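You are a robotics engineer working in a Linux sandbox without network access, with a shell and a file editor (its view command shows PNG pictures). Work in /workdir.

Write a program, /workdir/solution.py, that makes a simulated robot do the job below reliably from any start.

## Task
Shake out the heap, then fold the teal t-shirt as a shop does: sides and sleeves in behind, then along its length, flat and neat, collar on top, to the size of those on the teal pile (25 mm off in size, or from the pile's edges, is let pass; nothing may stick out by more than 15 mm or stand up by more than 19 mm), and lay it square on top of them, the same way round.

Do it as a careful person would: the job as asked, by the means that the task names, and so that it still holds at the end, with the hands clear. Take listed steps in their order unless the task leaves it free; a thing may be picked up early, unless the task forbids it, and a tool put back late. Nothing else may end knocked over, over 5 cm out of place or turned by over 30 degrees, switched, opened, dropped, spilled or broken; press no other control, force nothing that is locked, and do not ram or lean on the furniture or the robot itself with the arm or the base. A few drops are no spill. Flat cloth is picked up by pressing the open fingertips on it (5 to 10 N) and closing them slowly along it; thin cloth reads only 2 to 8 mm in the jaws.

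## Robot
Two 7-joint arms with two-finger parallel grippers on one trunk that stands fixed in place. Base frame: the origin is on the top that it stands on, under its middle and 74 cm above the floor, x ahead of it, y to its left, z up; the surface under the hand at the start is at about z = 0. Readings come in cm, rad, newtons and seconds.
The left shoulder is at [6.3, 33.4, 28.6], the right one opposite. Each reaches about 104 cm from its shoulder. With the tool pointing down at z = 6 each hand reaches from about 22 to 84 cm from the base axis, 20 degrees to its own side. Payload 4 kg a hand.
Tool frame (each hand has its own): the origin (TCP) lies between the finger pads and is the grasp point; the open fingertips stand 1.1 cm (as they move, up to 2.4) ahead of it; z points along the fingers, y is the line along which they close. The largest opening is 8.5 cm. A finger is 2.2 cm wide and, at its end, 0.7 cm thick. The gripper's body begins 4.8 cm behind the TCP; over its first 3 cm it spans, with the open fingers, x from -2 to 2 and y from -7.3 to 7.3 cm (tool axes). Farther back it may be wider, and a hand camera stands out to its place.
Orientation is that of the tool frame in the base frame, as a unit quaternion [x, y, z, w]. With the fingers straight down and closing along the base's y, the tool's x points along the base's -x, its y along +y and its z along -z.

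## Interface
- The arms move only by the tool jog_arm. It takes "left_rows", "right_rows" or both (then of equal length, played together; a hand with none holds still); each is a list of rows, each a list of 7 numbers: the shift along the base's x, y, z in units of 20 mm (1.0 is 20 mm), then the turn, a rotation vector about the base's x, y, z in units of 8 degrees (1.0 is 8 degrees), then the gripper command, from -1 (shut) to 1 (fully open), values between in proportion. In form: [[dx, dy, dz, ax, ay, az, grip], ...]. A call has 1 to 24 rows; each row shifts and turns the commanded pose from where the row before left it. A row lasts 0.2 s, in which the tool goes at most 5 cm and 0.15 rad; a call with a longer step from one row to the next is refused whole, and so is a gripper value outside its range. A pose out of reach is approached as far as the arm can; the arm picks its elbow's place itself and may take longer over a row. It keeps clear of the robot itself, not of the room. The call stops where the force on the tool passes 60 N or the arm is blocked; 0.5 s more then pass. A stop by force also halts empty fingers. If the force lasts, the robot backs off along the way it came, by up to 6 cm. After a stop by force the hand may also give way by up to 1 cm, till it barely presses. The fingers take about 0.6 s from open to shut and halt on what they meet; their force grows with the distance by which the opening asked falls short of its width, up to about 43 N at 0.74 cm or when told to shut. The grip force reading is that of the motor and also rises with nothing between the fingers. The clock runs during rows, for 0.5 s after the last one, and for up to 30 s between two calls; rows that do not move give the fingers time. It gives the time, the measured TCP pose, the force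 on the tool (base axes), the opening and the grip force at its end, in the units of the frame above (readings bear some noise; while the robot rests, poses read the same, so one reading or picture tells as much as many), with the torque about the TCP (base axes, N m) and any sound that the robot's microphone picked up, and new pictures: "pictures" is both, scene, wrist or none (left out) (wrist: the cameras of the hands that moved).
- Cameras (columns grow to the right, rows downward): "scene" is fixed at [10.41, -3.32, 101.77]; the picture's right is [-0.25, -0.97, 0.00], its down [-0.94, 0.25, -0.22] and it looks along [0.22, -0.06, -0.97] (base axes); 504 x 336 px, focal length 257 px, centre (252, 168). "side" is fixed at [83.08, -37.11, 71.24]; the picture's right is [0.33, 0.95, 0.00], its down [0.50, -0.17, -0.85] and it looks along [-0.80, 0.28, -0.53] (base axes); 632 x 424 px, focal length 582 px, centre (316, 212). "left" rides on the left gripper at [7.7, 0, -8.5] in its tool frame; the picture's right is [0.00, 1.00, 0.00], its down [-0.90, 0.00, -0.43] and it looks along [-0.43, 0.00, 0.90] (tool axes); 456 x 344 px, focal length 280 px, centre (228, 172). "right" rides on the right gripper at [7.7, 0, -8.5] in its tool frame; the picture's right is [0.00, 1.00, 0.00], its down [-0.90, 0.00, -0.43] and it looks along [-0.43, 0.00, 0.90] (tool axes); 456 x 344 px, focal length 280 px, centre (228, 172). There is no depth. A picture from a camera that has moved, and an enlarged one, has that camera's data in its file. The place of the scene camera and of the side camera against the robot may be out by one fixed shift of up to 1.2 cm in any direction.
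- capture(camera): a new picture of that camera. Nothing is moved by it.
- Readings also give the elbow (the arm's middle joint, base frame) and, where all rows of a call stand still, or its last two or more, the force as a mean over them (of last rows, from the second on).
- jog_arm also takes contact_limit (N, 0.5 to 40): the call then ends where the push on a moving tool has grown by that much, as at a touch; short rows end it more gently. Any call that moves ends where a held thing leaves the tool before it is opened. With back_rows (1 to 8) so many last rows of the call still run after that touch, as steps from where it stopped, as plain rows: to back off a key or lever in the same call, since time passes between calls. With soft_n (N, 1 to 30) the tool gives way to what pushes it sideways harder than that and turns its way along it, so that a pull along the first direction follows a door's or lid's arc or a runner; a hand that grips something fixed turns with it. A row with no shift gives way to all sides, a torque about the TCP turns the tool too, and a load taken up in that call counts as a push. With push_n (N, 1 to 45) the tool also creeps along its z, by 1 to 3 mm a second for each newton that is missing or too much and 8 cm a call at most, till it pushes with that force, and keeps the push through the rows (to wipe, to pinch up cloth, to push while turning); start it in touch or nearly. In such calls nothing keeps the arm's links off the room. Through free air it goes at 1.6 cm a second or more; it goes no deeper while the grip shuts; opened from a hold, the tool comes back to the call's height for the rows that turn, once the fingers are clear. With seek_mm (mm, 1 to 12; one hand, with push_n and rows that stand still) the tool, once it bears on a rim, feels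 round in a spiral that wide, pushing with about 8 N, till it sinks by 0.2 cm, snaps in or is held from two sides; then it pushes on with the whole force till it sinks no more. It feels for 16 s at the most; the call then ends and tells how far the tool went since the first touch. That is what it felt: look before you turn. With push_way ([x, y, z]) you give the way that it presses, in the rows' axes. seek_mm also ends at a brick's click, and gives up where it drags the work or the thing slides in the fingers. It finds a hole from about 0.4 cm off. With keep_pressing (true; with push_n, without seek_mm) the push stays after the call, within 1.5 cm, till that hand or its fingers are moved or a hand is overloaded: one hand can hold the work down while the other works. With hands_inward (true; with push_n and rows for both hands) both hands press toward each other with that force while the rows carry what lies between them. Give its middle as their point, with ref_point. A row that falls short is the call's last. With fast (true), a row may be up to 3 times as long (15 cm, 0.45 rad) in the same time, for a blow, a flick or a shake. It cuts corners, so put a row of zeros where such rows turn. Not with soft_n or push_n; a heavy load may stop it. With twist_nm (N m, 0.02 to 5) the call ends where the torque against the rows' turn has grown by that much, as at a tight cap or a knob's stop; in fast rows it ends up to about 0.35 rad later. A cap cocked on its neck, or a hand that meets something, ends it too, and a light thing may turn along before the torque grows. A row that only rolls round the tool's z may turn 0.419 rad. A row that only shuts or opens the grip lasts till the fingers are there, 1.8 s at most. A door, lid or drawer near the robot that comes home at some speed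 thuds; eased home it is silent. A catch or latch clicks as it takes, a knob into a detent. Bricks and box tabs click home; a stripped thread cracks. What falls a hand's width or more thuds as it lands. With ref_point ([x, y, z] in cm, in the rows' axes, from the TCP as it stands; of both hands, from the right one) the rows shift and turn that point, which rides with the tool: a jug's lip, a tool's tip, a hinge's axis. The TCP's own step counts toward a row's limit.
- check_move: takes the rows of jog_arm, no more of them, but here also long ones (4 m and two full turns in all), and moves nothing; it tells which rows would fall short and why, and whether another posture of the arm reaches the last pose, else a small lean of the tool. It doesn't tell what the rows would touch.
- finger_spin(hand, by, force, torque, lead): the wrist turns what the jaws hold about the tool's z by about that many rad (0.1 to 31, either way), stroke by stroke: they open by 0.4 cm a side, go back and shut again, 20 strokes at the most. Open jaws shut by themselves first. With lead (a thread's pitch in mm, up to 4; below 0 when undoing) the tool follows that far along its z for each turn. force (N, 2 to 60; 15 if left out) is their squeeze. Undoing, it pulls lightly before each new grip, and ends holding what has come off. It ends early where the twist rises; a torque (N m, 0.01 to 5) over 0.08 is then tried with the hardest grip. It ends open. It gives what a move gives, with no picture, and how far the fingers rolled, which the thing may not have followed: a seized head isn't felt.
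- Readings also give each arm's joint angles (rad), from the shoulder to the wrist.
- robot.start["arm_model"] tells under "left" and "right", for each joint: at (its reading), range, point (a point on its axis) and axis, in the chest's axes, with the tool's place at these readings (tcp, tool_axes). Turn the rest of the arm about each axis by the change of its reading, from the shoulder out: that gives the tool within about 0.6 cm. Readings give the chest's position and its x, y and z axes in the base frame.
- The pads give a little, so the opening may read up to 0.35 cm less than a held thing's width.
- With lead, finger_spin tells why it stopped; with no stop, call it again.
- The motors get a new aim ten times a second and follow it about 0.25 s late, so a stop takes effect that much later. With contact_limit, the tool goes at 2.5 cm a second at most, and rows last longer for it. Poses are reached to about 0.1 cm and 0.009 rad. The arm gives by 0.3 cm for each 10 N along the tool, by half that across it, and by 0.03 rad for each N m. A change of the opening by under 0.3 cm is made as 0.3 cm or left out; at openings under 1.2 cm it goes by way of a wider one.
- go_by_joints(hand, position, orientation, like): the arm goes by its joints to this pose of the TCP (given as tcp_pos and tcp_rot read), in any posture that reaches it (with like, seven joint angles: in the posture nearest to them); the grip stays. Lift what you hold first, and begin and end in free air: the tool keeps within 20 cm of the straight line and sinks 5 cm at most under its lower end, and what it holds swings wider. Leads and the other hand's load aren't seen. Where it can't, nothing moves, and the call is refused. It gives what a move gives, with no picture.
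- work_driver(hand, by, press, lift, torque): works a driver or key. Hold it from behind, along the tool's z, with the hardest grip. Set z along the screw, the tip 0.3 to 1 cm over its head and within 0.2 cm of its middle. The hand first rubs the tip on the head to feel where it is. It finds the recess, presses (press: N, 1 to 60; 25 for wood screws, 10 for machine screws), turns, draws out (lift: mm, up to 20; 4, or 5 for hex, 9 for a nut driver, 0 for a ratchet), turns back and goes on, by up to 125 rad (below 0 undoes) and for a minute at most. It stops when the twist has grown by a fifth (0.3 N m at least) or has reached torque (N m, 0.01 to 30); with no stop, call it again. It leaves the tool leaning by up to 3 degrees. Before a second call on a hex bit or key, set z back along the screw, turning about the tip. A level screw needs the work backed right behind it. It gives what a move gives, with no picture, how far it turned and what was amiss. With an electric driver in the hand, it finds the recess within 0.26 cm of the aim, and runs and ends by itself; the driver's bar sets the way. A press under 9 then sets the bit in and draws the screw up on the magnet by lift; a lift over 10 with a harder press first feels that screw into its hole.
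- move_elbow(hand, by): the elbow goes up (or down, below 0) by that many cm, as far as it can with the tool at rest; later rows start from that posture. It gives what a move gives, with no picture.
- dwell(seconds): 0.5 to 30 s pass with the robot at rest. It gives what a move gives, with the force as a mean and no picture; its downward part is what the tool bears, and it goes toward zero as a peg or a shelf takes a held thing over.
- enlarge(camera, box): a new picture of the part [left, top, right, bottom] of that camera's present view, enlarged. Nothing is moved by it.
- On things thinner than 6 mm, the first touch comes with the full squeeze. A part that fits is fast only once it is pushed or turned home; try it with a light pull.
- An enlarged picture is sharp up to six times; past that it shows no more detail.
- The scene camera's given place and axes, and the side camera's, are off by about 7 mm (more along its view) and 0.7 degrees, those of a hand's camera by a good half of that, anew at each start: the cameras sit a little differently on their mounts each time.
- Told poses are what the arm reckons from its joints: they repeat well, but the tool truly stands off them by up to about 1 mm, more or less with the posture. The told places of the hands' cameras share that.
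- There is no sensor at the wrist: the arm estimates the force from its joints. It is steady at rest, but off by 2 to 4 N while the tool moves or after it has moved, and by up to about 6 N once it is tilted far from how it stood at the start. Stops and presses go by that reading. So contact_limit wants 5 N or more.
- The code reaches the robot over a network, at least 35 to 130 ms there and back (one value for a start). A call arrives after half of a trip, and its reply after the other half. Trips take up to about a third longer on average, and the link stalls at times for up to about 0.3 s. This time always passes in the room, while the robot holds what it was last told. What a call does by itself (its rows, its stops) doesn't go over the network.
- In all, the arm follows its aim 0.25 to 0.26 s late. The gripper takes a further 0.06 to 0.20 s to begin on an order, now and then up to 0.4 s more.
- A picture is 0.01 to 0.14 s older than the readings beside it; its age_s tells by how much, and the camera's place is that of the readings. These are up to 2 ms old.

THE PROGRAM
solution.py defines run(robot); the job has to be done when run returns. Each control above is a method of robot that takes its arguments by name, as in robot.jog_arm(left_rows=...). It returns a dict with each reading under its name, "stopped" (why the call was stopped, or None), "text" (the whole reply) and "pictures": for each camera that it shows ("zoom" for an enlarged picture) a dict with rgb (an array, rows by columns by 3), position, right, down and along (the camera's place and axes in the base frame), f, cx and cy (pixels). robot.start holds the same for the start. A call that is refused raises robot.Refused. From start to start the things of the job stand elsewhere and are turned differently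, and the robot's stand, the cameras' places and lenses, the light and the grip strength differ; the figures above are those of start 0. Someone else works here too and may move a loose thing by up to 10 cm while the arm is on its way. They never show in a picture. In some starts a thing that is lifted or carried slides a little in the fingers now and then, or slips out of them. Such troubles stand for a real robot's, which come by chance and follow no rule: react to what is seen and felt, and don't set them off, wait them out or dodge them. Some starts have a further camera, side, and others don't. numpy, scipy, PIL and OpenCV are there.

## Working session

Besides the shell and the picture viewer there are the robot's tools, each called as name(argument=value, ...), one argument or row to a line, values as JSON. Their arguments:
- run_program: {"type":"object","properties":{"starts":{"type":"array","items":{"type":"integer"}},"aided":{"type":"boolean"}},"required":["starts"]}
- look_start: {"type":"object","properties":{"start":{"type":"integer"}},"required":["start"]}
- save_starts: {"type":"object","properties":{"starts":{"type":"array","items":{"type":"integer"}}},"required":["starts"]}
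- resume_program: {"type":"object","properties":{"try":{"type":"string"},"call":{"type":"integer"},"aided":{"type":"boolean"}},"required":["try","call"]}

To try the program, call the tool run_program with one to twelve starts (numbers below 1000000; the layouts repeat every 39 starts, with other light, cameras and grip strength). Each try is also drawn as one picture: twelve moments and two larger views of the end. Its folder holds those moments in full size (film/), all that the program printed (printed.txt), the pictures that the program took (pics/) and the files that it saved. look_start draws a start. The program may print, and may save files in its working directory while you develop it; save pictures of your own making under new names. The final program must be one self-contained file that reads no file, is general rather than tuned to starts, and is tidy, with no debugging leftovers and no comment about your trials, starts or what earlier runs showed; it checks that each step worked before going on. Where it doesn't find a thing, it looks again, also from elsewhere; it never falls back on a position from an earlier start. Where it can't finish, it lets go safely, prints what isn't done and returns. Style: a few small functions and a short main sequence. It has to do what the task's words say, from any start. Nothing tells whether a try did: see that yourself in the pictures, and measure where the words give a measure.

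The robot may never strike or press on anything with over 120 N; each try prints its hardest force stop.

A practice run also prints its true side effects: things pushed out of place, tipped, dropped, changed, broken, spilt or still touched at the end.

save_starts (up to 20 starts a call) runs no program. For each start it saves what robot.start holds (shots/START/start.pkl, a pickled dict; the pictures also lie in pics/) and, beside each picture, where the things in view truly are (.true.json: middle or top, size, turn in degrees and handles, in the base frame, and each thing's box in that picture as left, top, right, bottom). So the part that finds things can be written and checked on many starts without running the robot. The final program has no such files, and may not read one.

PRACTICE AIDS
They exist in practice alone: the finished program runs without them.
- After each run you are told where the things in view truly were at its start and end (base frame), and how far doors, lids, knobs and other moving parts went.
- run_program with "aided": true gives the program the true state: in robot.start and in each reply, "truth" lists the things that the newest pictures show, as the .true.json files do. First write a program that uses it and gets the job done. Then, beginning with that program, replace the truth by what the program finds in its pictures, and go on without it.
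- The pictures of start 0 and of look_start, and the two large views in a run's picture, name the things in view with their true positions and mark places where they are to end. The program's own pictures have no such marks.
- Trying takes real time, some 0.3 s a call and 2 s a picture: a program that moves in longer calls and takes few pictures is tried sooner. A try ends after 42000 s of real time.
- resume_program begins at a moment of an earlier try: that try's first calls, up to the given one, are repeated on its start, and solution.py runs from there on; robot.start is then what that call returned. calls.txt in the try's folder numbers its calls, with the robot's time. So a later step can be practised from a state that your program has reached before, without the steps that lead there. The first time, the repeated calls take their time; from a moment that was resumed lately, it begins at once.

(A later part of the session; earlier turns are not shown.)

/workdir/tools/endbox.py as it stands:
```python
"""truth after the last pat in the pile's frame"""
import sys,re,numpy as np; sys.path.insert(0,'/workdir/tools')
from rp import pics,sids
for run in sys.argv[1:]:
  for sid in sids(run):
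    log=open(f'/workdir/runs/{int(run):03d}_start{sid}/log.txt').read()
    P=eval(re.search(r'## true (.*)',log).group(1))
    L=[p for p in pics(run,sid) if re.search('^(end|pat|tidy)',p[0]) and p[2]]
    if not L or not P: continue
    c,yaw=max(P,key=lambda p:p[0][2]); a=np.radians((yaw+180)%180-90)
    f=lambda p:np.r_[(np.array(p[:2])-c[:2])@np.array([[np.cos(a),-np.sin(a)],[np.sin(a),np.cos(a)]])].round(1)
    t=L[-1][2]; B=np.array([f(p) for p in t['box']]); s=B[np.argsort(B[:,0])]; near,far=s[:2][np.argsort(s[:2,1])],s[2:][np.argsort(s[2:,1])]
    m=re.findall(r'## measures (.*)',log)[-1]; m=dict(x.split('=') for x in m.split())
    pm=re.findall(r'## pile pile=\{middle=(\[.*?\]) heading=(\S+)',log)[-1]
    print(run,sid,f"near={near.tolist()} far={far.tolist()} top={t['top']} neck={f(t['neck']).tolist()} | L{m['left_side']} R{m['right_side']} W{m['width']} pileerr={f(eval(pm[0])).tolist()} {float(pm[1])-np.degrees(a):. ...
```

View /workdir/view/a.png

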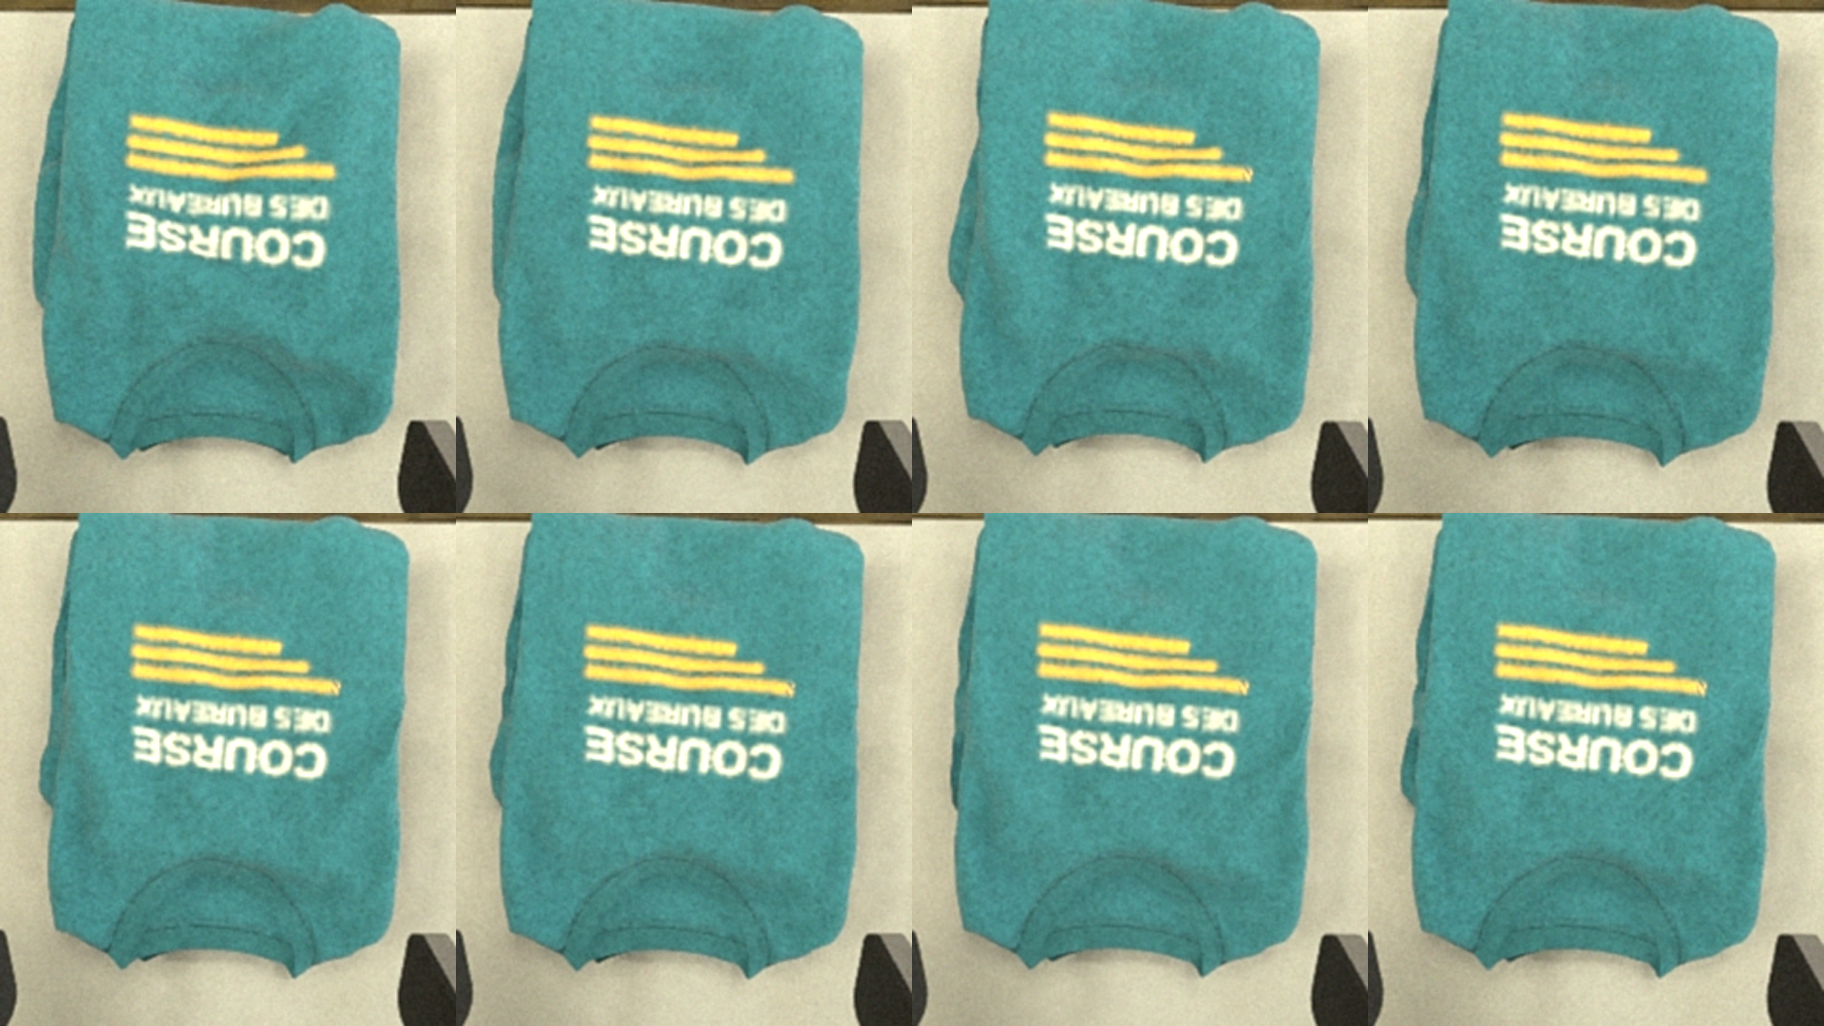

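```bash
cd /workdir && cat tools/build.sh && cat src/dev.py 2>/dev/null | head -80; ls src; cat tools/fake.py | head -150
```

```text
cd /workdir; cat src/core.py src/arms.py src/main.py src/dev.py > solution.py


# ================================================================ development only
import sys, time
def L(*a):
    with open("log.txt", "a") as f: print(*a, file=f)
def fmt(x):
    if isinstance(x, SimpleNamespace): return "{" + " ".join(f"{k}={fmt(v)}" for k, v in vars(x).items()) + "}"
    try: return str(np.round(np.asarray(x, float), 2 if np.ndim(x) == 0 else 1).tolist())
    except Exception: return str(x)
def note(tag, **k):
    L("##", tag, " ".join(f"{a}={fmt(b)}" for a, b in k.items()))
    if tag == "peek":
        for c in k["cams"]: SPY.capture(camera=c)
    if tag == "pile":
        if not hasattr(V, "layout"):
            V.layout = min(PLAN, key=lambda i: np.hypot(*(k["pile"].middle[:2] - PLAN[i][0]))); vars(V).update(PLAN[V.layout][1]); L("## variant", vars(V))
        L("## true", [(t["centre"], t["yaw"]) for t in SPY.piles or []])
    if tag == "TROUBLE":
        print("trouble:", k["amiss"], SPY.last["t"])
        for c in ("scene", "side"):
            with suppress(SPY.Refused): SPY.capture(camera=c)
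        if SPY.last["t"] > 330: raise SystemExit
class Spy:
    def __init__(s, robot):
        s.r = robot; s.start = robot.start; s.Refused = robot.Refused; s.n = 0; s.t0 = time.time(); s.truth = None; s.piles = None; s.last = robot.start
    def __getattr__(s, name):
        def call(**k):
            fr, st = sys._getframe(1), []
            while fr and fr.f_code.co_name not in ("run", "do_job"):
                st.append(fr.f_code.co_name); fr = fr.f_back
            st = [x for x in st[::-1] if x not in ("jog", "picture", "search", "shake_out", "fold_first_side", "<listcomp>")]
            if V.slip and name == "jog_arm" and k.get("fast") and "draw_over_edge" in st:
                COUNT.append(1)
                if len(COUNT) == V.slip[0]:
                    L("## INJECT", V.slip); k = {V.slip[1] + "_rows": [[0] * 6 + [0]] * 3 + [[0] * 6 + [-1]] * 6}
            r = getattr(s.r, name)(**k); s.n += 1
            T = r.get("truth") or []
            for t in T:
                if t["name"] == "teal t-shirt": s.truth = t
            P = [t for t in T if t["name"].startswith("folded")]
            if P: s.piles = P
            if name in ("capture", "enlarge"):
                tag = "-".join(st[:2]) + "_" + k["camera"]
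                t = s.truth
                L(f"{s.n} PIC {tag}", *([t["own_corners"], "neck", t["neck"], "open", t["lies_open"], "top", t["top_z"], "box", t["corners"]] if t else []))
            else:
                s.last = r
                L(f"{s.n} {'/'.join(st)} t={r['t']} real={time.time()-s.t0:.0f}", *[f"| {r[h+'_tcp_pos']} F{r[h+'_force']} w{r[h+'_width']}/{r[h+'_grasp_force']} q{np.round(r[h+'_joint angles'][:3], 1).tolist()}" for h in HANDS], "STOP " + r["stopped"] if r.get("stopped") else "")
            return r
        return call
def run(robot):
    global SPY
    SPY = Spy(robot)
    with suppress(SystemExit):
        do_job(SPY)
COUNT = []
V = SimpleNamespace(slip=None)
PLAN = {0: ((37, 24), {})}
arms.py
base.py
core.py
dev.py
e1.py
e2.py
e3.py
e4.py
ident.py
main.py
plan.py
plan_kin.py
st.py
"""kinematic dry run with schematic pictures: checks that code runs, poses have margin and arms keep apart"""
import sys,pickle,numpy as np,os,json,glob,cv2
sys.path.insert(0,'/workdir/tools'); from common import project
from scipy.spatial.transform import Rotation as Rot
os.makedirs('/tmp/dry',exist_ok=True)
src=open('/workdir/solution.py').read()
LIM = np.array([3.05, 2.19, 3.05, 2.53, 3.05, 2.04, 3.05])
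def layout(sid):
    T={'p':dict(centre={8:[50,37],25:[42.4,35]}.get(sid),yaw=88)}
    for f in glob.glob(f'/workdir/shots/{sid}/pics/*.true.json'):
        for t in json.load(open(f))['things']:
            if t['name']=='teal t-shirt': T['s']=t
            elif t['name'].startswith('folded') and t['centre'][2]>2: T['p']=t
    return T
def balls(h,p,R):
    q=G['posture'](h,p,R); s=G['SIDE'][h]; M=R.as_matrix(); p=np.array(p); S=np.array([6,33*s,28.57]); az=-s*q[0]
    E=S+42.08*np.array([np.sin(q[1])*np.cos(az),np.sin(q[1])*np.sin(az),np.cos(q[1])]); W=p-30.95*M[:,2]
    o=[(a+(b-a)*t,r) for a,b,r in ((S*[1,1,0],S,4.6),(S,E,5.5),(E,W,4.8),(W,p-8*M[:,2],4.6)) for t in np.linspace(0,1,10)]
    o+=[(p+M@[7.7,0,-9.5],3),(p,1.5),(p+M@[0,4.5,-6],2.5),(p+M@[0,-4.5,-6],2.5)]
    return np.array([x[0] for x in o]),np.array([x[1] for x in o])
def stack():
    fr,st=sys._getframe(1),[]
    while fr: st.append(fr.f_code.co_name); fr=fr.f_back
    return st
TOP=[(2,-9.7),(0,-7.7),(1.7,-4.5),(2.2,0),(1.7,4.5),(0,7.7),(2,9.7)]
HALF=[(6.8,20.8),(17.3,36),(29.8,29.6),(28.4,24.3),(67.5,22.7)]
MIR=lambda l:[(u,-v) for u,v in l[::-1]]
STAGES=('lay_diagonal','draw_over_edge','fold_second_side','fold_length','lay_on_pile')
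class R:
    dry=1
    class Refused(Exception): pass
    def __init__(s,sid):
        s.start=pickle.load(open(f'/workdir/shots/{sid}/start.pkl','rb')); s.s=dict(s.start); s.t=0; s.bad={}; T=layout(sid)
        s.p=np.array(T['p']['centre'][:2]); s.yaw=T['p']['yaw']-90; s.far=57+5*np.ceil((s.p[0]-37.5)/5)
        s.heap=np.array(T['s']['centre'][:2]); s.tip=np.array(T['s']['own_corners'][2][:2]); s.rel={}; s.stage='heap'; s.drags=0; s.O=None
    def out(s): s.s=dict(s.s,t=round(s.t,1),text='',stopped=None); return s.s
    def flag(s,k,v,info):
        st=[x for x in stack() if x not in('flag','chk','jog_arm','call','jog','move','go_by_joints')]; i=max(i for i,x in enumerate(st) if x in('do_job','test_job','run')); k=('/'.join(st[:i][::-1][:3]),k)
        if k not in s.bad or v<s.bad[k][0]: s.bad[k]=(round(float(v),2),info)
    def chk(s):
        B={}
        for h in ('left','right'):
            p,R=s.s[h+'_tcp_pos'],Rot.from_quat(s.s[h+'_tcp_rot']); q=G['posture'](h,p,R); m=min((LIM-abs(q)).min(),q[3]-0.3); s.s[h+'_joint angles']=q.tolist()
            if s.t>7 and not m>0.03: s.flag('lim '+h,m if m==m else -9,(np.round(p).tolist(),np.round(q,1).tolist()))
            if s.t>7 and q[1]<-0.25 and s.s[h+'_width']==0.4 and 'overview' not in stack(): s.flag('q2 '+h,q[1],np.round(p).tolist())
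            B[h]=balls(h,p,R); c,r=B[h]; g=(np.hypot(c[:,0],c[:,1])-r-np.where(c[:,2]<8,7,3)).min()
            if s.t>7 and g<3: s.flag('pole '+h,g,np.round(p).tolist())
            g=(np.linalg.norm(c[30:,None]-c[:10],axis=2)-r[30:,None]-r[:10]).min()
            if g<3: s.flag('base '+h,g,np.round(p).tolist())
            g=(c[30:41,2]-r[30:41]).min()
            if g<1: s.flag('table '+h,g,np.round(p).tolist())
        g=(np.linalg.norm(B['left'][0][:,None]-B['right'][0],axis=2)-B['left'][1][:,None]-B['right'][1]); ij=np.unravel_index(g.argmin(),g.shape); g=g.min()
        if g<3 and s.t>7: s.flag('arms',g,[np.round(s.s[h+'_tcp_pos']).tolist() for h in B]+[int(i) for i in ij])
    def go_by_joints(s,hand,position,orientation,like=None):
        s.s=dict(s.s); s.s[hand+'_tcp_pos']=position; s.s[hand+'_tcp_rot']=orientation; s.t+=4; s.chk(); return s.out()
    def jog_arm(s,**k):
        s.s=dict(s.s); n=max(len(k.get(h+'_rows') or []) for h in ('left','right')); assert 0<n<=24
        if 'contact_limit' in k: n=n*5//9
        for i in range(n):
            for h in ('left','right'):
                rows=k.get(h+'_rows')
                if not rows: continue
                r=np.array(rows[i]); f=3 if k.get('fast') else 1
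                assert np.linalg.norm(r[:3])*2<=5*f and np.radians(np.linalg.norm(r[3:6])*8)<=0.15*f and -1<=r[6]<=1,r
                s.s[h+'_tcp_pos']=(np.array(s.s[h+'_tcp_pos'])+2*r[:3]).round(3).tolist()
                s.s[h+'_tcp_rot']=(Rot.from_rotvec(np.radians(8*r[3:6]))*Rot.from_quat(s.s[h+'_tcp_rot'])).as_quat().tolist()
                if s.s[h+'_width']<=0.4 and r[6]>-0.9 and 'set_grip' in stack():
                    st=stack(); p=np.array(s.s[h+'_tcp_pos'][:2])
                    if 'put_down' in st and 'release' in st: s.stage='heap'; s.heap=p+[12,-12]; s.tip=p; s.drags=0
                    for name in STAGES:
                        if name in st: s.stage=name; s.rel[h]=p; s.drags+=(name=='draw_over_edge' and h=='right'); break
                if 'catch_lowest' in stack(): s.drags=0; s.stage='heap'
                s.s[h+'_width']=max(0.4,(r[6]+1)*4.25); s.s[h+'_grasp_force']=30
            s.chk()
        s.t+=0.5+0.2*n; return s.out()
    def capture(s,camera):
        if camera not in('left','right'): return dict(s.out(),pictures={camera:None})
        R_=Rot.from_quat(s.s[camera+'_tcp_rot']); p=np.array(s.s[camera+'_tcp_pos'])
        c=dict(position=p+R_.apply([7.7,0,-8.5]),right=R_.apply([0,1,0]),down=R_.apply([-0.9023,0,-0.4311]),along=R_.apply([-0.4311,0,0.9023]),f=280,cx=228,cy=172)
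        im=np.full((344,456,3),(70,55,30),np.uint8); way=G['way']; TEAL=(40,125,130); YEL=(220,190,70)
        def poly(P,col):
            P=np.array(P,float); P=np.concatenate([a+(b-a)*np.linspace(0,1,20)[:,None] for a,b in zip(P,np.roll(P,-1,0))]); P=P[(P-c['position'])@c['along']>2]
            if len(P)>2: cv2.fillPoly(im,[np.int32(np.clip(project(c,P),-4000,4000)*8-4)],col,shift=3)
        def shirt(O,h,out,z,up=0):
            f=lambda l:[np.minimum(np.r_[O[:2],z]+u*way(h)+v*way(h+90),[s.far+1,99,99]) for u,v in l]
            poly(f(out),TEAL)
            if up: poly(f([(24,-8),(28.5,-8),(28.5,8),(24,8)]),YEL)
        poly([(-10,s.p[1]-97,0),(s.far,s.p[1]-97,0),(s.far,s.p[1]+25,0),(-10,s.p[1]+25,0)],(190,190,180))
        shirt(s.p-18.6*way(s.yaw)[:2],s.yaw,TOP+[(4,14.3),(37.2,14.3),(37.2,-14.3),(4,-14.3)],3.9,1)
        L=np.array(s.s['right_tcp_pos']); st=stack(); rect=lambda l:TOP+[(4,13.5),(l,13.6-l*0.028),(l,-13.6+l*0.028),(4,-13.5)]
        if 'catch_lowest' in st: L=np.array(s.s[('right' if camera=='left' else 'left')+'_tcp_pos']); poly([L,L+[9,0,-40],L+[6,0,-62],L+[4,3,-71],L+[-8,0,-55],L+[-7,0,-30]],TEAL)
        elif s.stage=='heap':
            a=G['bearing'](s.tip-s.heap); poly([np.r_[s.tip,0]]+[np.r_[s.heap,0]+11*way(a+t) for t in range(30,340,20)],TEAL)
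        elif s.stage=='lay_diagonal': shirt(s.rel['right']+[19,9],137,TOP+HALF+MIR(HALF),0.3)
        elif s.stage=='draw_over_edge' and s.drags<3: shirt(s.rel['right']+[19,-8.8],91,TOP+[(6.8,21),(67.5,22.7)]+MIR(HALF),0.3,s.drags==2)
        elif s.stage=='draw_over_edge': s.O=s.rel['right']+[13,-6]; shirt(s.O,90,TOP+[(4,13.5),(67.5,11.8)]+MIR(HALF),0.3)
        elif s.stage=='fold_second_side' and 'look' in st: shirt(s.O,90,rect(67.5),0.3)
        elif s.stage=='fold_second_side': s.O=L[:2]+[-15.5,-20.5]; shirt(s.O,82,rect(36),0.3)
        elif s.stage=='fold_length': shirt(s.O,82,rect(36.5),1.3)
        else: shirt(s.p-18.3*way(s.yaw)[:2],s.yaw,rect(36.5),6,1)
        return dict(s.out(),pictures={camera:dict(c,rgb=im)})
    def dwell(s,seconds): s.t+=seconds; return s.out()
def patch(G,r):
    old=G['Relief'].__init__
    def init(s,pics,pile):
        C=G['CELL']; way=G['way']
        s.u,s.v=np.meshgrid(np.arange(-24,24,C),np.arange(-20,20,C),indexing='ij')
        s.xyz=pile.middle+s.u[...,None]*way(pile.heading)+s.v[...,None]*way(pile.heading+90)
        s.cloth=(abs(s.u)<18.3)&(abs(s.v)<14.2); s.yellow=(abs(s.u-8)<2.2)&(abs(s.v)<8); s.z=np.where(s.cloth,3.9,0.)
        if r.stage=='lay_on_pile':
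            s.cloth|=(abs(s.u+4)<10)&(s.v>-14.9)&(s.v<16.6)|(abs(s.u-15)<2)&(abs(s.v)<16); s.z=5.9*s.cloth
            for u,v in ((-16,-12),(-16,12),(-15,0),(-10.5,-12.5),(-10.5,12.5),(-10.5,0),(10.5,12.5),(10.5,-12.5),(17,12.5),(17,-12.5),(17,0)): s.z+=0.8*(np.hypot(s.u-u,s.v-v)<0.5)
    G['Relief'].__init__=init
os.chdir('/tmp/dry')
for sid in map(int,sys.argv[1:]):
    open('log.txt','w'); G={}; exec(src,G); r=R(sid); patch(G,r); G['run'](r); print('start',sid,'time',round(r.t),r.stage)
    for k,v in r.bad.items(): print('   ',k,v)
```

```bash
cd /workdir && grep -n "note(" src/core.py src/arms.py src/main.py | head -50; python tools/endbox.py 26
```

```text
src/arms.py:51:            note("REFUSED", hand=hand, p=p)
src/arms.py:63:                note("unwind", hand=hand, off=off)
src/arms.py:99:                note("SHORT", off=off[-1], at=np.argmin(off), of=len(part) - 1, text=[l for l in self.state["text"].splitlines() if "reach" in l][:2])
src/arms.py:160:            note("took", widths=[100 * self.width(hand) for hand in HANDS], forces=[self.state[hand + "_grasp_force"] for hand in HANDS])
src/arms.py:187:                note("SNAG")
src/main.py:17:    note("pile", pile=pile)
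src/main.py:29:    note("far", far=pile.far)
src/main.py:62:    note("collar", neck=origin + 2.2 * way(heading), heading=heading, score=score, yellow=area(plan.yellow))
src/main.py:100:        note("tip", first=sum(first), tip=tip, length=np.linalg.norm(top - tip))
src/main.py:141:        note("diagonal", neck=origin + 2.2 * way(heading), heading=heading, score=score, yellow=area(plan.yellow), off=off)
src/main.py:182:    note("line", side=side, shoulder=shoulder, hem=hem, length=np.linalg.norm(hem - shoulder), area=area(plan.cloth))
src/main.py:195:    note("flat", area=area(plan.cloth), yellow=area(plan.yellow))
src/main.py:224:    note("half", near=[(n - origin) @ far for n in near], edges=[[(p - origin) @ u, (p - origin) @ far] for p in edges.values()])
src/main.py:245:    note("strip", box=strip, sides=[[((plan.xyz[plan.cloth] - near[0]) @ far)[abs((plan.xyz[plan.cloth] - origin) @ u - d) < 1].min(initial=99), ((plan.xyz[plan.cloth] - near[0]) @ far)[abs((plan.xyz[plan.cloth] - origin) @ u - d) < 1].max(initial=-99)] for d in (8, 20, 34, 48, 62)])
src/main.py:261:    note("corners", edges=list(edges.values()))
src/main.py:296:    note("packet", box=box)
src/main.py:323:    note("skew", skew=(collar - middle) @ unit(across), lean=skew, square=square, half=half, reach=reach)
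src/main.py:333:    note("peek", cams=("scene",))
src/main.py:336:    note("peek", cams=("scene",))
src/main.py:361:        note("tuck", at=u[rows], most=overhang.max(1))
src/main.py:372:    note("lumps", lumps=[[relief.u[c], relief.v[c], relief.z[c]] for c in cells])
src/main.py:382:    note("did", what="lay", faults=faults(relief, pile))
src/main.py:390:            note("did", what=mend.__name__, how=how, faults=faults(relief, pile))
src/main.py:404:    note("measures", **{k.replace(" ", "_"): v[0] for k, v in measures.items()})
src/main.py:439:    note("back", p=p, collar=collar)
src/main.py:465:            note("TROUBLE", amiss=amiss[0])
26 315 near=[[-16.6, -13.3], [-16.6, 12.6]] far=[[16.2, -13.7], [17.2, 11.9]] top=7.4 neck=[-17.6, -0.3] | L-0.12 R0.58 W0.16 pileerr=[-0.3, -0.0] -0.1
26 317 near=[[-14.3, -12.9], [-12.7, 14.1]] far=[[19.3, -14.2], [20.0, 11.6]] top=7.0 neck=[-14.4, 0.4] | L0.49 R0.59 W0.77 pileerr=[0.1, -0.3] -1.2
26 322 near=[[-16.6, -10.6], [-14.7, 15.0]] far=[[17.1, -12.4], [18.1, 13.6]] top=7.3 neck=[-16.9, 2.1] | L0.39 R0.19 W-0.33 pileerr=[0.0, 0.4] 0.4
26 324 near=[[-14.4, -13.4], [-13.6, 13.2]] far=[[18.9, -12.8], [18.5, 12.6]] top=7.1 neck=[-15.6, 0.4] | L-0.53 R0.77 W-0.07 pileerr=[0.3, 0.3] -0.3
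26 326 near=[[-13.0, -14.1], [-12.9, 12.8]] far=[[19.3, -13.1], [18.3, 12.1]] top=7.1 neck=[-14.5, -1.2] | L-0.5 R0.5 W-0.6 pileerr=[0.2, -0.6] -1.0
26 329 near=[[-16.1, -12.6], [-15.4, 13.0]] far=[[19.6, -13.7], [18.9, 12.9]] top=7.0 neck=[-16.3, -0.5] | L-0.12 R1.48 W0.75 pileerr=[0.4, 0.1] 0.7
26 330 near=[[-13.3, -13.9], [-14.5, 11.8]] far=[[18.9, -13.1], [18.5, 12.7]] top=6.8 neck=[-14.8, -1.5] | L-0.65 R0.65 W-0.3 pileerr=[0.1, 0.0] -0.0
26 335 near=[[-15.6, -13.3], [-15.8, 13.6]] far=[[18.0, -14.0], [18.4, 12.7]] top=7.1 neck=[-16.9, 1.2] | L0.1 R0.5 W0.0 pileerr=[-0.2, -0.1] -2.0
26 339 near=[[-13.8, -12.3], [-14.4, 12.5]] far=[[19.5, -12.8], [19.2, 12.6]] top=7.1 neck=[-15.0, -0.7] | L0.48 R-0.32 W-0.13 pileerr=[0.3, -0.1] -1.7
26 343 near=[[-16.2, -13.1], [-16.0, 14.3]] far=[[17.1, -13.4], [17.8, 12.7]] top=7.0 neck=[-16.9, 1.1] | L0.85 R0.65 W0.6 pileerr=[0.1, -0.0] -2.0
26 348 near=[[-15.1, -13.3], [-12.8, 14.8]] far=[[19.1, -12.9], [18.3, 12.5]] top=7.4 neck=[-15.7, 1.4] | L0.33 R0.43 W-1.04 pileerr=[0.5, -0.1] 0.5
26 350 near=[[-14.1, -13.1], [-15.1, 14.3]] far=[[18.7, -12.2], [17.5, 13.3]] top=7.0 neck=[-15.8, 0.0] | L0.17 R0.27 W-0.15 pileerr=[0.4, 0.8] 0.7
```

```bash
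cd /workdir && diff <(grep -v '^\s*note(' runs/026_start315/solution.py | sed '/development only/,$d') runs/027_start351/solution.py; for s in runs/026_start*; do echo $s $(grep -m1 '## measures' $s/log.txt); done
```

```text
111c111
<     """Poses that put each hand's shut fingertips at its (place, orientation), leaning sideways if that keeps the arms apart."""
---
>     """Poses that put each hand's shut fingertips at its (place, orientation), leaning so as to keep the arms apart."""
117a118,120
>     def merit(pair):
>         return min(apart, distance.cdist(pair[0][2], pair[1][2]).min()) - (pair[0][0] ** 2 + pair[1][0] ** 2) / 400
> 
123,124c126
<     best = max(product(*choices), key=lambda c: min(apart, distance.cdist(c[0][2], c[1][2]).min()) - (c[0][0] ** 2 + c[1][0] ** 2) / 400)
<     return {hand: c[1] for hand, c in zip(HANDS, best)}
---
>     return {hand: c[1] for hand, c in zip(HANDS, max(product(*choices), key=merit))}
167c169,170
<     cols, rows = (np.float32(pic[c] - 0.5 + pic["f"] * (d @ pic[axis]) / depth) for c, axis in (("cx", "right"), ("cy", "down")))
---
>     cols, rows = (np.float32(pic[c] - 0.5 + pic["f"] * (d @ pic[axis]) / depth)
>                   for c, axis in (("cx", "right"), ("cy", "down")))
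225c228
<         """Where a part of the shirt's outline lies best, near a place if one is given: origin, heading of u and how well, up to 1."""
---
>         """Where a part of the shirt's outline lies best, near a place if given: origin, heading of u and a score up to 1."""
243a247
>         simplex = first + np.vstack([np.zeros(3), np.diag([0.5, 0.5, 2])])
245c249
<                                  options={"initial_simplex": first + np.vstack([np.zeros(3), np.diag([0.5, 0.5, 2])]), "xatol": 0.05, "fatol": 1e-3})
---
>                                  options={"initial_simplex": simplex, "xatol": 0.05, "fatol": 1e-3})
256,257c260,267
<         match = [np.prod([lookup(pic, grain, self.xyz + z * UP) for pic, grain in zip(pics, grains)], 0) for z in levels]
<         match = ndimage.gaussian_filter(np.array(match), (2, 3, 3))
---
>         inner = ndimage.binary_erosion(colours(pics[0])[0], iterations=5)
> 
>         def likeness(z):
>             """The cloth's outline looks alike at every level, so it counts less at high ones."""
>             weight = np.maximum(lookup(pics[0], inner, self.xyz + z * UP), np.interp(z - pile.top, [2.5, 6], [1, 0]))
>             return weight * np.prod([lookup(pic, grain, self.xyz + z * UP) for pic, grain in zip(pics, grains)], 0)
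> 
>         match = ndimage.gaussian_filter(np.array([likeness(z) for z in levels]), (2, 3, 3))
306c316,317
<     cloth[rows, cols] = (np.linalg.norm(points[:, :2] - to_holder[:2], axis=1) < 24) & (points[:, 2] + pic["position"][2] > 15)
---
>     under_hand = np.linalg.norm(points[:, :2] - to_holder[:2], axis=1) < 24
>     cloth[rows, cols] = under_hand & (points[:, 2] + pic["position"][2] > 15)
314c325
<     """The smallest rectangle round the cloth; its heading points from the collar past the print."""
---
>     """The smallest rectangle round the cloth; its heading follows the cloth's midline from the collar past the print."""
316a328,330
>     u, v = np.dot([way(heading), way(heading + 90)], (plan.xyz[plan.cloth] - middle).T)
>     body = abs(u) < max(size) / 3
>     heading += np.degrees(np.arctan(np.polyfit(u[body], v[body], 1)[0]))
375,376c389,390
<             self.state = self.robot.go_by_joints(hand=hand, position=[float(c) for c in p], orientation=aimed.as_quat().tolist(),
<                                                  like=posture(hand, p, aimed).tolist())
---
>             self.state = self.robot.go_by_joints(hand=hand, position=[float(c) for c in p],
>                                                  orientation=aimed.as_quat().tolist(), like=posture(hand, p, aimed).tolist())
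392c406,407
<         self.state = self.robot.jog_arm(**{hand + "_rows": np.array(r, float).tolist() for hand, r in rows.items()}, **options)
---
>         options.update({hand + "_rows": np.array(r, float).tolist() for hand, r in rows.items()})
>         self.state = self.robot.jog_arm(**options)
397c412,413
<         require(may_stop or not self.state["stopped"] or "left the tool" in self.state["stopped"] and not self.laden, self.state["stopped"])
---
>         stopped = self.state["stopped"]
>         require(may_stop or not stopped or "left the tool" in stopped and not self.laden, stopped)
465,466c481,482
<         above, poses = (by_tips({hand: (at_height(p, level + tip_ahead(opening) + z), rot) for hand, (p, rot) in targets.items()}, ROLL)
<                         for z in (4.0, -2.0))
---
>         above, poses = (by_tips({hand: (at_height(p, z), rot) for hand, (p, rot) in targets.items()}, ROLL)
>                         for z in level + tip_ahead(opening) + np.array([4.0, -2.0]))
504c520,521
<         self.move({hand: (self.pos(hand) + 6 * UP,) for hand in hands}, {hand: (self.pos(hand) + [6.4, 0, 16], 0) for hand in hands}, step=2.5)
---
>         self.move({hand: (self.pos(hand) + 6 * UP,) for hand in hands},
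>                   {hand: (self.pos(hand) + [6.4, 0, 16], 0) for hand in hands}, step=2.5)
555c572,573
<     pile = arms.search("left", ([38, 26, 70], [46, 8, 70], [34, 44, 70], [50, 26, 70]), lambda pic: box_round(Plan(pic, 3.0).keep_pile()))
---
>     pile = arms.search("left", ([38, 26, 70], [46, 8, 70], [34, 44, 70], [50, 26, 70]),
>                        lambda pic: box_round(Plan(pic, 3.0).keep_pile()))
616c634,635
<     arms.move({holder: (at_height(arms.pos(holder), 22),)}, *[{holder: ([x, -8 * side, z], 30 * side)} for x, z in ((44, 60), (45, 99))])
---
>     arms.move({holder: (at_height(arms.pos(holder), 22),)},
>               *[{holder: ([x, -8 * side, z], 30 * side)} for x, z in ((44, 60), (45, 99))])
638c657
<     """Shake the shirt by the held place and the one farthest from it, lay it down toward the robot and free the right hand."""
---
>     """Shake the shirt by the held place and the one farthest from it, lay it down and free the right hand."""
680c699,700
<     arms.move({"right": (p + [-3, -6, 18], heading - 190), "left": ([33, left, 26], 70)}, along_y(left, left - 54, 70, 1.5)(44, 59))
---
>     arms.move({"right": (p + [-3, -6, 18], heading - 190), "left": ([33, left, 26], 70)},
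>               along_y(left, left - 54, 70, 1.5)(44, 59))
685c705
<     """Shake the shirt by the held line and draw it over the table's far edge, so that it lies flat with that line near the robot."""
---
>     """Shake the shirt by the held line and draw it flat over the table's far edge, till that line is near the robot."""
690c710,711
<     arms.move(both(pile.far + 8, 54), both(pile.far + 9, 27), both(pile.far - 11, 20), both(x + 3, 7, back), both(x, 3.5, back))
---
>     arms.move(both(pile.far + 8, 54), both(pile.far + 9, 27), both(pile.far - 11, 20),
>               both(x + 3, 7, back), both(x, 3.5, back))
696c717
<     """Pinch the flat shirt at the shoulder, half from its middle, and at the hem, nearer to it by taper, and lift that line."""
---
>     """Pinch the flat shirt at the shoulder, half from its middle, and at the hem, nearer by taper, and lift that line."""
705c726,727
<     arms.take({"left": (hem, bearing(-u)), "right": (shoulder, bearing(-u))}, {"left": 0.265 if half < 18 else 0.21}, -1.5 * u)
---
>     both_layers = {"left": 0.265 if half < 18 else 0.21}
>     arms.take({"left": (hem, bearing(-u)), "right": (shoulder, bearing(-u))}, both_layers, -1.5 * u)
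743,744c765,766
<     require(abs((origin - near[0]) @ far - pile.width / 2 + 1) < 3.5 and abs((corner - near[1]) @ far - HALF_HEM - pile.width / 2) < 6,
<             "the first side is not folded in")
---
>     require(abs((origin - near[0]) @ far - pile.width / 2 + 1) < 3.5
>             and abs((corner - near[1]) @ far - HALF_HEM - pile.width / 2) < 6, "the first side is not folded in")
748c770
<     beyond = {hand: (p - near[0]) @ far - pile.width + 1.6 + 2.7 * ((p - origin) @ u - 6) / 59 for hand, p in tips.items()}
---
>     beyond = {hand: (p - near[0]) @ far - pile.width + 1.5 + 2.7 * ((p - origin) @ u - 6) / 59 for hand, p in tips.items()}
755c777,778
<             leg[hand] = (p + (r * np.cos(np.pi * share) - beyond[hand]) * far + z * UP + shift, pitched(heading, heading - 90, 33 * share - 8))
---
>             leg[hand] = (p + (r * np.cos(np.pi * share) - beyond[hand]) * far + z * UP + shift,
>                          pitched(heading, heading - 90, 33 * share - 8))
767c790,793
<     """Take the end that lies from middle along u, side_in from its corners; gives the middle between the hands and the way from right to left."""
---
>     """Take the end that lies from middle along u, side_in from its corners.
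> 
>     Gives the middle between the hands and the way from the right one to the left.
>     """
783c809,810
<     middle, across = take_corners(arms, hem, low, unit(low - high), "right", 2.7, opening=4.0, bite=3.2, least=0.14, level=0.6)
---
>     middle, across = take_corners(arms, hem, low, unit(low - high), "right", 2.7,
>                                   opening=4.0, bite=3.2, least=0.14, level=0.6)
788,789c815,816
<         return by_tips({hand: (p - SIDE[hand] * (half + 0.3) * way(heading + 90),
<                                pitched(heading, heading + 90, max(pitch, -10) if hand == "left" else pitch)) for hand in HANDS})
---
>         return by_tips({hand: (p - SIDE[hand] * (half + 0.3) * way(heading + 90), pitched(heading, heading + 90, tilt))
>                         for hand, tilt in zip(HANDS, (max(pitch, -10), pitch))})
807c834,835
<     require(abs(box.length - pile.length) < 5 and abs(box.width + 1.5 - pile.width) < 5, "the folded shirt is not of the pile's size")
---
>     require(abs(box.length - pile.length) < 5 and abs(box.width + 1.5 - pile.width) < 5,
>             "the folded shirt is not of the pile's size")
830,831c858,859
<     start = pile.middle - 16.3 * e - 0.45 * (skew + 1) * way(pile.heading + 90)
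<     last = pile.middle + (box.length / 2 + 2.3 - bite) * e - 0.3 * way(pile.heading + 90) + (pile.top + 2) * UP
---
>     start = pile.middle - 16.6 * e - (0.45 * skew + 0.3) * way(pile.heading + 90)
>     last = pile.middle + (box.length / 2 + 1.9 - bite) * e - 0.2 * way(pile.heading + 90) + (pile.top + 2) * UP
834,835c862,863
<         return by_tips({hand: (p + SIDE[hand] * (half + 0.2) * way(heading + 90), pitched(heading, heading + 90, pitch)) for hand in HANDS},
<                        PITCH if p[2] < 20 else None)
---
>         return by_tips({hand: (p + SIDE[hand] * (half + 0.2) * way(heading + 90), pitched(heading, heading + 90, pitch))
>                         for hand in HANDS}, PITCH if p[2] < 20 else None)
838c866,867
<     arms.move(*[both(lifted + (start - lifted) * [share ** 2, share, 0] + (hang + 4.5) * UP, turn + (square - turn) * turned, -25 * share ** 2)
---
>     arms.move(*[both(lifted + (start - lifted) * [share ** 2, share, 0] + (hang + 4.5) * UP,
>                      turn + (square - turn) * turned, -25 * share ** 2)
842c871,872
<     arms.lay_edge(lambda p: {hand: (q + 2.2 * (0.42 + rot.apply(UP) @ e) * UP, rot) for hand, (q, rot) in both(p).items()}, last, 5 * e, 4.5)
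---
>     arms.lay_edge(lambda p: {hand: (q + 2.2 * (0.42 + rot.apply(UP) @ e) * UP, rot) for hand, (q, rot) in both(p).items()},
>                   last, 5 * e, 4.5)
865,867c895,898
<         arms.move(both(rows[0], clear, 14))
<         arms.unwind(HANDS)
<         arms.move(*[leg for row in rows for leg in stroke(row)], both(rows[-1], clear, 16), step=2.5)
---
>         with suppress(Trouble):
>             arms.move(both(rows[0], clear, 14))
>             arms.unwind(HANDS)
>             arms.move(*[leg for row in rows for leg in stroke(row)], both(rows[-1], clear, 16), step=2.5)
876,877c907,908
<         arms.pat("left", [(at_height(1.025 * relief.xyz[c] - 0.025 * pile.middle, pile.top + 0.9), pile.heading - (0 if across else 90))
<                           for across, _, c in order], opening)
---
>         arms.pat("left", [(at_height(1.025 * relief.xyz[c] - 0.025 * pile.middle, pile.top + 0.9),
>                            pile.heading - (0 if across else 90)) for across, _, c in order], opening)
898c929,930
<     bulge = max((edge - np.polyval(np.polyfit(range(len(edge)), edge, 1), range(len(edge)))).max() for edge in (left, right, end))
---
>     bulge = max((edge - np.polyval(np.polyfit(range(len(edge)), edge, 1), range(len(edge)))).max()
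>                 for edge in (left, right, end))
944c976
< def do_job(robot):
---
> def run(robot):
959c991
<         except (Trouble, robot.Refused) as trouble:
---
>         except (Trouble, ValueError, robot.Refused) as trouble:
964,965d995
< 
< 
runs/026_start315 ## measures collar=-0.69 fold=-0.63 length=-0.04 left_side=-1.02 right_side=0.58 width=-1.04 outline=0.52 height=2.13
runs/026_start317 ## measures collar=2.1 fold=1.35 length=-0.85 left_side=-1.01 right_side=1.79 width=0.47 outline=1.09 height=2.52
runs/026_start322 ## measures collar=-0.09 fold=-0.82 length=-0.84 left_side=0.09 right_side=2.29 width=1.77 outline=1.41 height=2.18
runs/026_start324 ## measures collar=0.87 fold=1.38 length=0.41 left_side=-0.83 right_side=1.37 width=-0.07 outline=0.81 height=2.58
runs/026_start326 ## measures collar=2.64 fold=1.2 length=-1.54 left_side=-0.5 right_side=0.5 width=-0.9 outline=0.75 height=2.13
runs/026_start329 ## measures collar=0.19 fold=1.59 length=1.3 left_side=1.98 right_side=2.68 width=3.45 outline=1.91 height=2.71
runs/026_start330 ## measures collar=1.89 fold=-0.15 length=-2.14 left_side=-0.65 right_side=0.05 width=-1.2 outline=0.78 height=3.42
runs/026_start335 ## measures collar=-0.6 fold=1.5 length=2.0 left_side=-0.2 right_side=-0.1 width=-0.9 outline=1.08 height=3.31
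runs/026_start339 ## measures collar=1.22 fold=0.96 length=-0.36 left_side=-0.42 right_side=0.88 width=-0.13 outline=0.94 height=3.15
runs/026_start343 ## measures collar=-0.29 fold=0.6 length=0.79 left_side=0.85 right_side=2.15 width=2.1 outline=1.36 height=2.43
runs/026_start348 ## measures collar=0.49 fold=0.94 length=0.35 left_side=0.03 right_side=2.23 width=0.76 outline=1.98 height=3.41
runs/026_start350 ## measures collar=1.01 fold=-0.03 length=-1.14 left_side=-0.13 right_side=1.47 width=1.05 outline=0.91 height=2.35
```

```bash
cd /workdir && time python tools/judge.py 26 | awk '/pile err/{print; getline; print; next} {last=$0}' 
```

```text
315 pile err u -0.3 v 0.0 h -0.6 size 34.9 28.0 stereo bias -0.9
    collar=-0.7 fold=-0.9 length=-0.4 left_s=-0.4 right_=0.9 width=-0.4 outlin=0.7 height=2.0 top=8.6 printv=-1.1
317 pile err u 0.2 v -0.1 h -0.8 size 34.9 28.1 stereo bias -0.6
    collar=2.1 fold=1.1 length=-1.0 left_s=-0.7 right_=2.1 width=1.0 outlin=0.9 height=2.5 top=8.9 printv=-2.7
322 pile err u -0.0 v 0.4 h -0.0 size 35.2 28.2 stereo bias -0.5
    collar=-0.1 fold=-0.8 length=-0.8 left_s=0.1 right_=2.6 width=2.4 outlin=1.4 height=2.2 top=8.4 printv=-0.7
324 pile err u 0.3 v 0.1 h -0.5 size 35.1 28.3 stereo bias -0.4
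    collar=0.8 fold=0.8 length=-0.2 left_s=-0.5 right_=1.4 width=0.2 outlin=0.8 height=2.7 top=8.8 printv=-0.4
326 pile err u 0.2 v -0.6 h -0.7 size 34.8 27.6 stereo bias -0.6
    collar=2.6 fold=1.2 length=-1.5 left_s=-0.2 right_=0.8 width=-0.3 outlin=0.7 height=2.1 top=8.5 printv=-1.7
329 pile err u 0.3 v 0.0 h 0.1 size 35.7 28.6 stereo bias -0.4
    collar=0.2 fold=1.9 length=1.7 left_s=2.3 right_=2.7 width=3.5 outlin=1.7 height=2.4 top=8.4 printv=-0.4
330 pile err u 0.1 v -0.0 h 0.4 size 35.1 27.9 stereo bias -0.6
    collar=1.9 fold=-0.1 length=-2.2 left_s=-0.4 right_=0.3 width=-1.2 outlin=0.8 height=3.3 top=9.7 printv=-1.4
335 pile err u -0.2 v -0.1 h -0.6 size 35.4 28.2 stereo bias -0.4
    collar=-0.7 fold=1.5 length=2.1 left_s=0.1 right_=-0.1 width=-0.3 outlin=0.7 height=3.1 top=9.2 printv=-1.1
339 pile err u 0.3 v -0.1 h -0.4 size 35.3 28.0 stereo bias -0.4
    collar=1.2 fold=1.0 length=-0.4 left_s=-0.1 right_=1.2 width=0.5 outlin=1.0 height=3.2 top=9.3 printv=-2.1
343 pile err u 0.1 v 0.0 h -0.3 size 35.4 28.5 stereo bias -0.4
    collar=-0.3 fold=0.9 length=1.1 left_s=0.9 right_=2.2 width=2.7 outlin=1.2 height=2.4 top=8.4 printv=-0.6
348 pile err u 0.5 v -0.1 h 0.3 size 34.7 27.8 stereo bias -0.9
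    collar=0.5 fold=0.9 length=0.4 left_s=0.0 right_=2.2 width=1.0 outlin=1.8 height=3.5 top=10.1 printv=-1.5
350 pile err u 0.4 v 0.8 h -0.4 size 34.9 28.1 stereo bias -0.4
    collar=1.0 fold=-0.0 length=-1.1 left_s=-0.1 right_=1.8 width=1.3 outlin=0.8 height=2.3 top=8.3 printv=0.1
real	0m27.520s
user	0m49.293s
sys	0m2.572s
```

```bash
cd /workdir && sed -n 1,60p src/main.py && sed -n 20,34p src/arms.py && sed -n 112,142p src/arms.py
```

```text
# ---------------------------------------------------------------- looking round

def survey(arms, pile):
    pics = [arms.look("left", at_height(pile.middle, 50) + [dx, 0, 0], pile.middle + [dx / 3 - 6, 0, 0]) for dx in (-4, 8)]
    arms.go("left", [54, pile.middle[1], 27], 0)
    return Relief(pics, pile)


def measure_pile(arms, pile):
    """Note where the pile stands now, with its size and its print; gives the picture taken of it."""
    pic = arms.look("left", at_height(pile.middle, 58) + [2, 0, 0], pile.middle - [6, 0, 0])
    vars(pile).update(vars(box_round(Plan(pic, pile.top - 0.7).keep_pile())))
    pile.hem_y = pile.middle[1] - 23 - np.clip(pile.middle[1] - 37, 0, 2)
    pile.print = survey(arms, pile).print_place()
    note("pile", pile=pile)
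    return pic


def find_pile(arms):
    """The pile; top is its height by touch, far the table's far end and hem_y a free line beside it."""
    arms.go("right", [45, -50, 45], 0)
    arms.go("left", [44, 12, 48], -20)
    pile = arms.search("left", ([38, 26, 70], [46, 8, 70], [34, 44, 70], [50, 26, 70]),
                       lambda pic: box_round(Plan(pic, 3.0).keep_pile()))
    pile.top = arms.feel_height("left", pile.middle)
    pile.far = table_end(Plan(measure_pile(arms, pile), 0.0), pile.middle[1] - 32.5)
    note("far", far=pile.far)
    return pile


def see_shirt(pic, pile, z=0.5):
    plan, pile_seen = Plan(pic, z), SimpleNamespace(**vars(pile))
    pile_seen.middle = pile.middle + (pile.middle - at_height(plan.eye)) * 0.5 * pile.top / (plan.eye[2] - pile.top)
    return plan.keep(~plan.inside(pile_seen, 1.5))


def overview(arms, pile):
    y = pile.hem_y - 33
    arms.move({"left": ([42, pile.middle[1] + 6, 38], -50, 1), "right": ([44, min(y, -25), 38], 0, -1)})
    arms.unwind(["left"])
    plan = arms.search("right", ([39, y, 73], [48, y - 20, 66], [32, y + 12, 66]), lambda pic: see_shirt(pic, pile))
    arms.go("right", [46, -40, 36], -20)
    return plan


def find_tip(arms, pile, middle, leftward):
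    """A place just inside the end of cloth that sticks out farthest, by preference leftward, and the way that it points."""
    eye = np.array([max(middle[0], 34), middle[1], 55])
    plan = see_shirt(arms.look("right", eye, at_height(middle) - [3, 0, 0], at_height(eye) - [6, -33, 0]), pile, 1.0)
    middle, rim = plan.xyz[plan.cloth].mean(0), plan.rim()
    reach = np.linalg.norm(rim - middle + [0, leftward, 0], axis=1) * (rim[:, 0] < pile.far - 1)
    tip = rim[np.linalg.norm(rim - rim[reach.argmax()], axis=1) < 1.5].mean(0)
    out = unit(tip - middle)
    return tip - 2.8 * out, bearing(out)


def find_collar(plan, shoulders=((3.5, -13), (3.5, 13)), near=None):
    """The middle of the collar's points, the way to the hem and the way to the far side."""
    turn = Rotation.from_rotvec(share * (end[1] * start[1].inv()).as_rotvec())
    return start[0] + share * (end[0] - start[0]), turn * start[1], end[2]


class Arms:
    """The two arms. A leg of a move maps hands to (place, orientation or camera heading, grip); what is left out stays."""

    def __init__(self, robot):
        self.robot, self.state, self.laden = robot, robot.start, set()
        self.grip = {hand: 1.0 for hand in HANDS}
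        self.wish = {hand: self.rot(hand) for hand in HANDS}

    def pos(self, hand):
        return np.array(self.state[hand + "_tcp_pos"], float)

                self.jog({hand: [[0] * 6 + [grip] for grip in (grip_for(opening), -1)] for hand in weak}, may_stop=True)

    def feel_height(self, hand, p):
        """The height of what lies under p, by touch."""
        self.move({hand: (at_height(p, 14), 0, -1)})
        self.jog({hand: [[0, 0, -0.25, 0, 0, 0, -1]] * 24}, may_stop=True, contact_limit=6)
        height = self.tips(hand)[2]
        self.move({hand: (at_height(p, 20),)})
        return height

    def picture(self, hand):
        return self.robot.capture(camera=hand)["pictures"][hand]

    def look(self, hand, eye, target, top=(1.0, 0.0, 0.0), grip=1.0):
        self.move({hand: (*view_pose(eye, target, top), grip)})
        return self.picture(hand)

    def search(self, hand, eyes, find):
        """Look down from one place after the other until find sees its thing in the picture."""
        for eye in eyes:
            try:
                return find(self.look(hand, eye, at_height(eye) - [2, 0, 0], grip=-1))
            except Trouble:
                if eye is eyes[-1]:
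                    raise

    def pinch(self, targets, opening, level, creep):
        """Press the open fingertips on the cloth at each hand's (place, orientation) and draw them together.

        With a unit vector for creep, the finger on that side stays where it is.
        """
```

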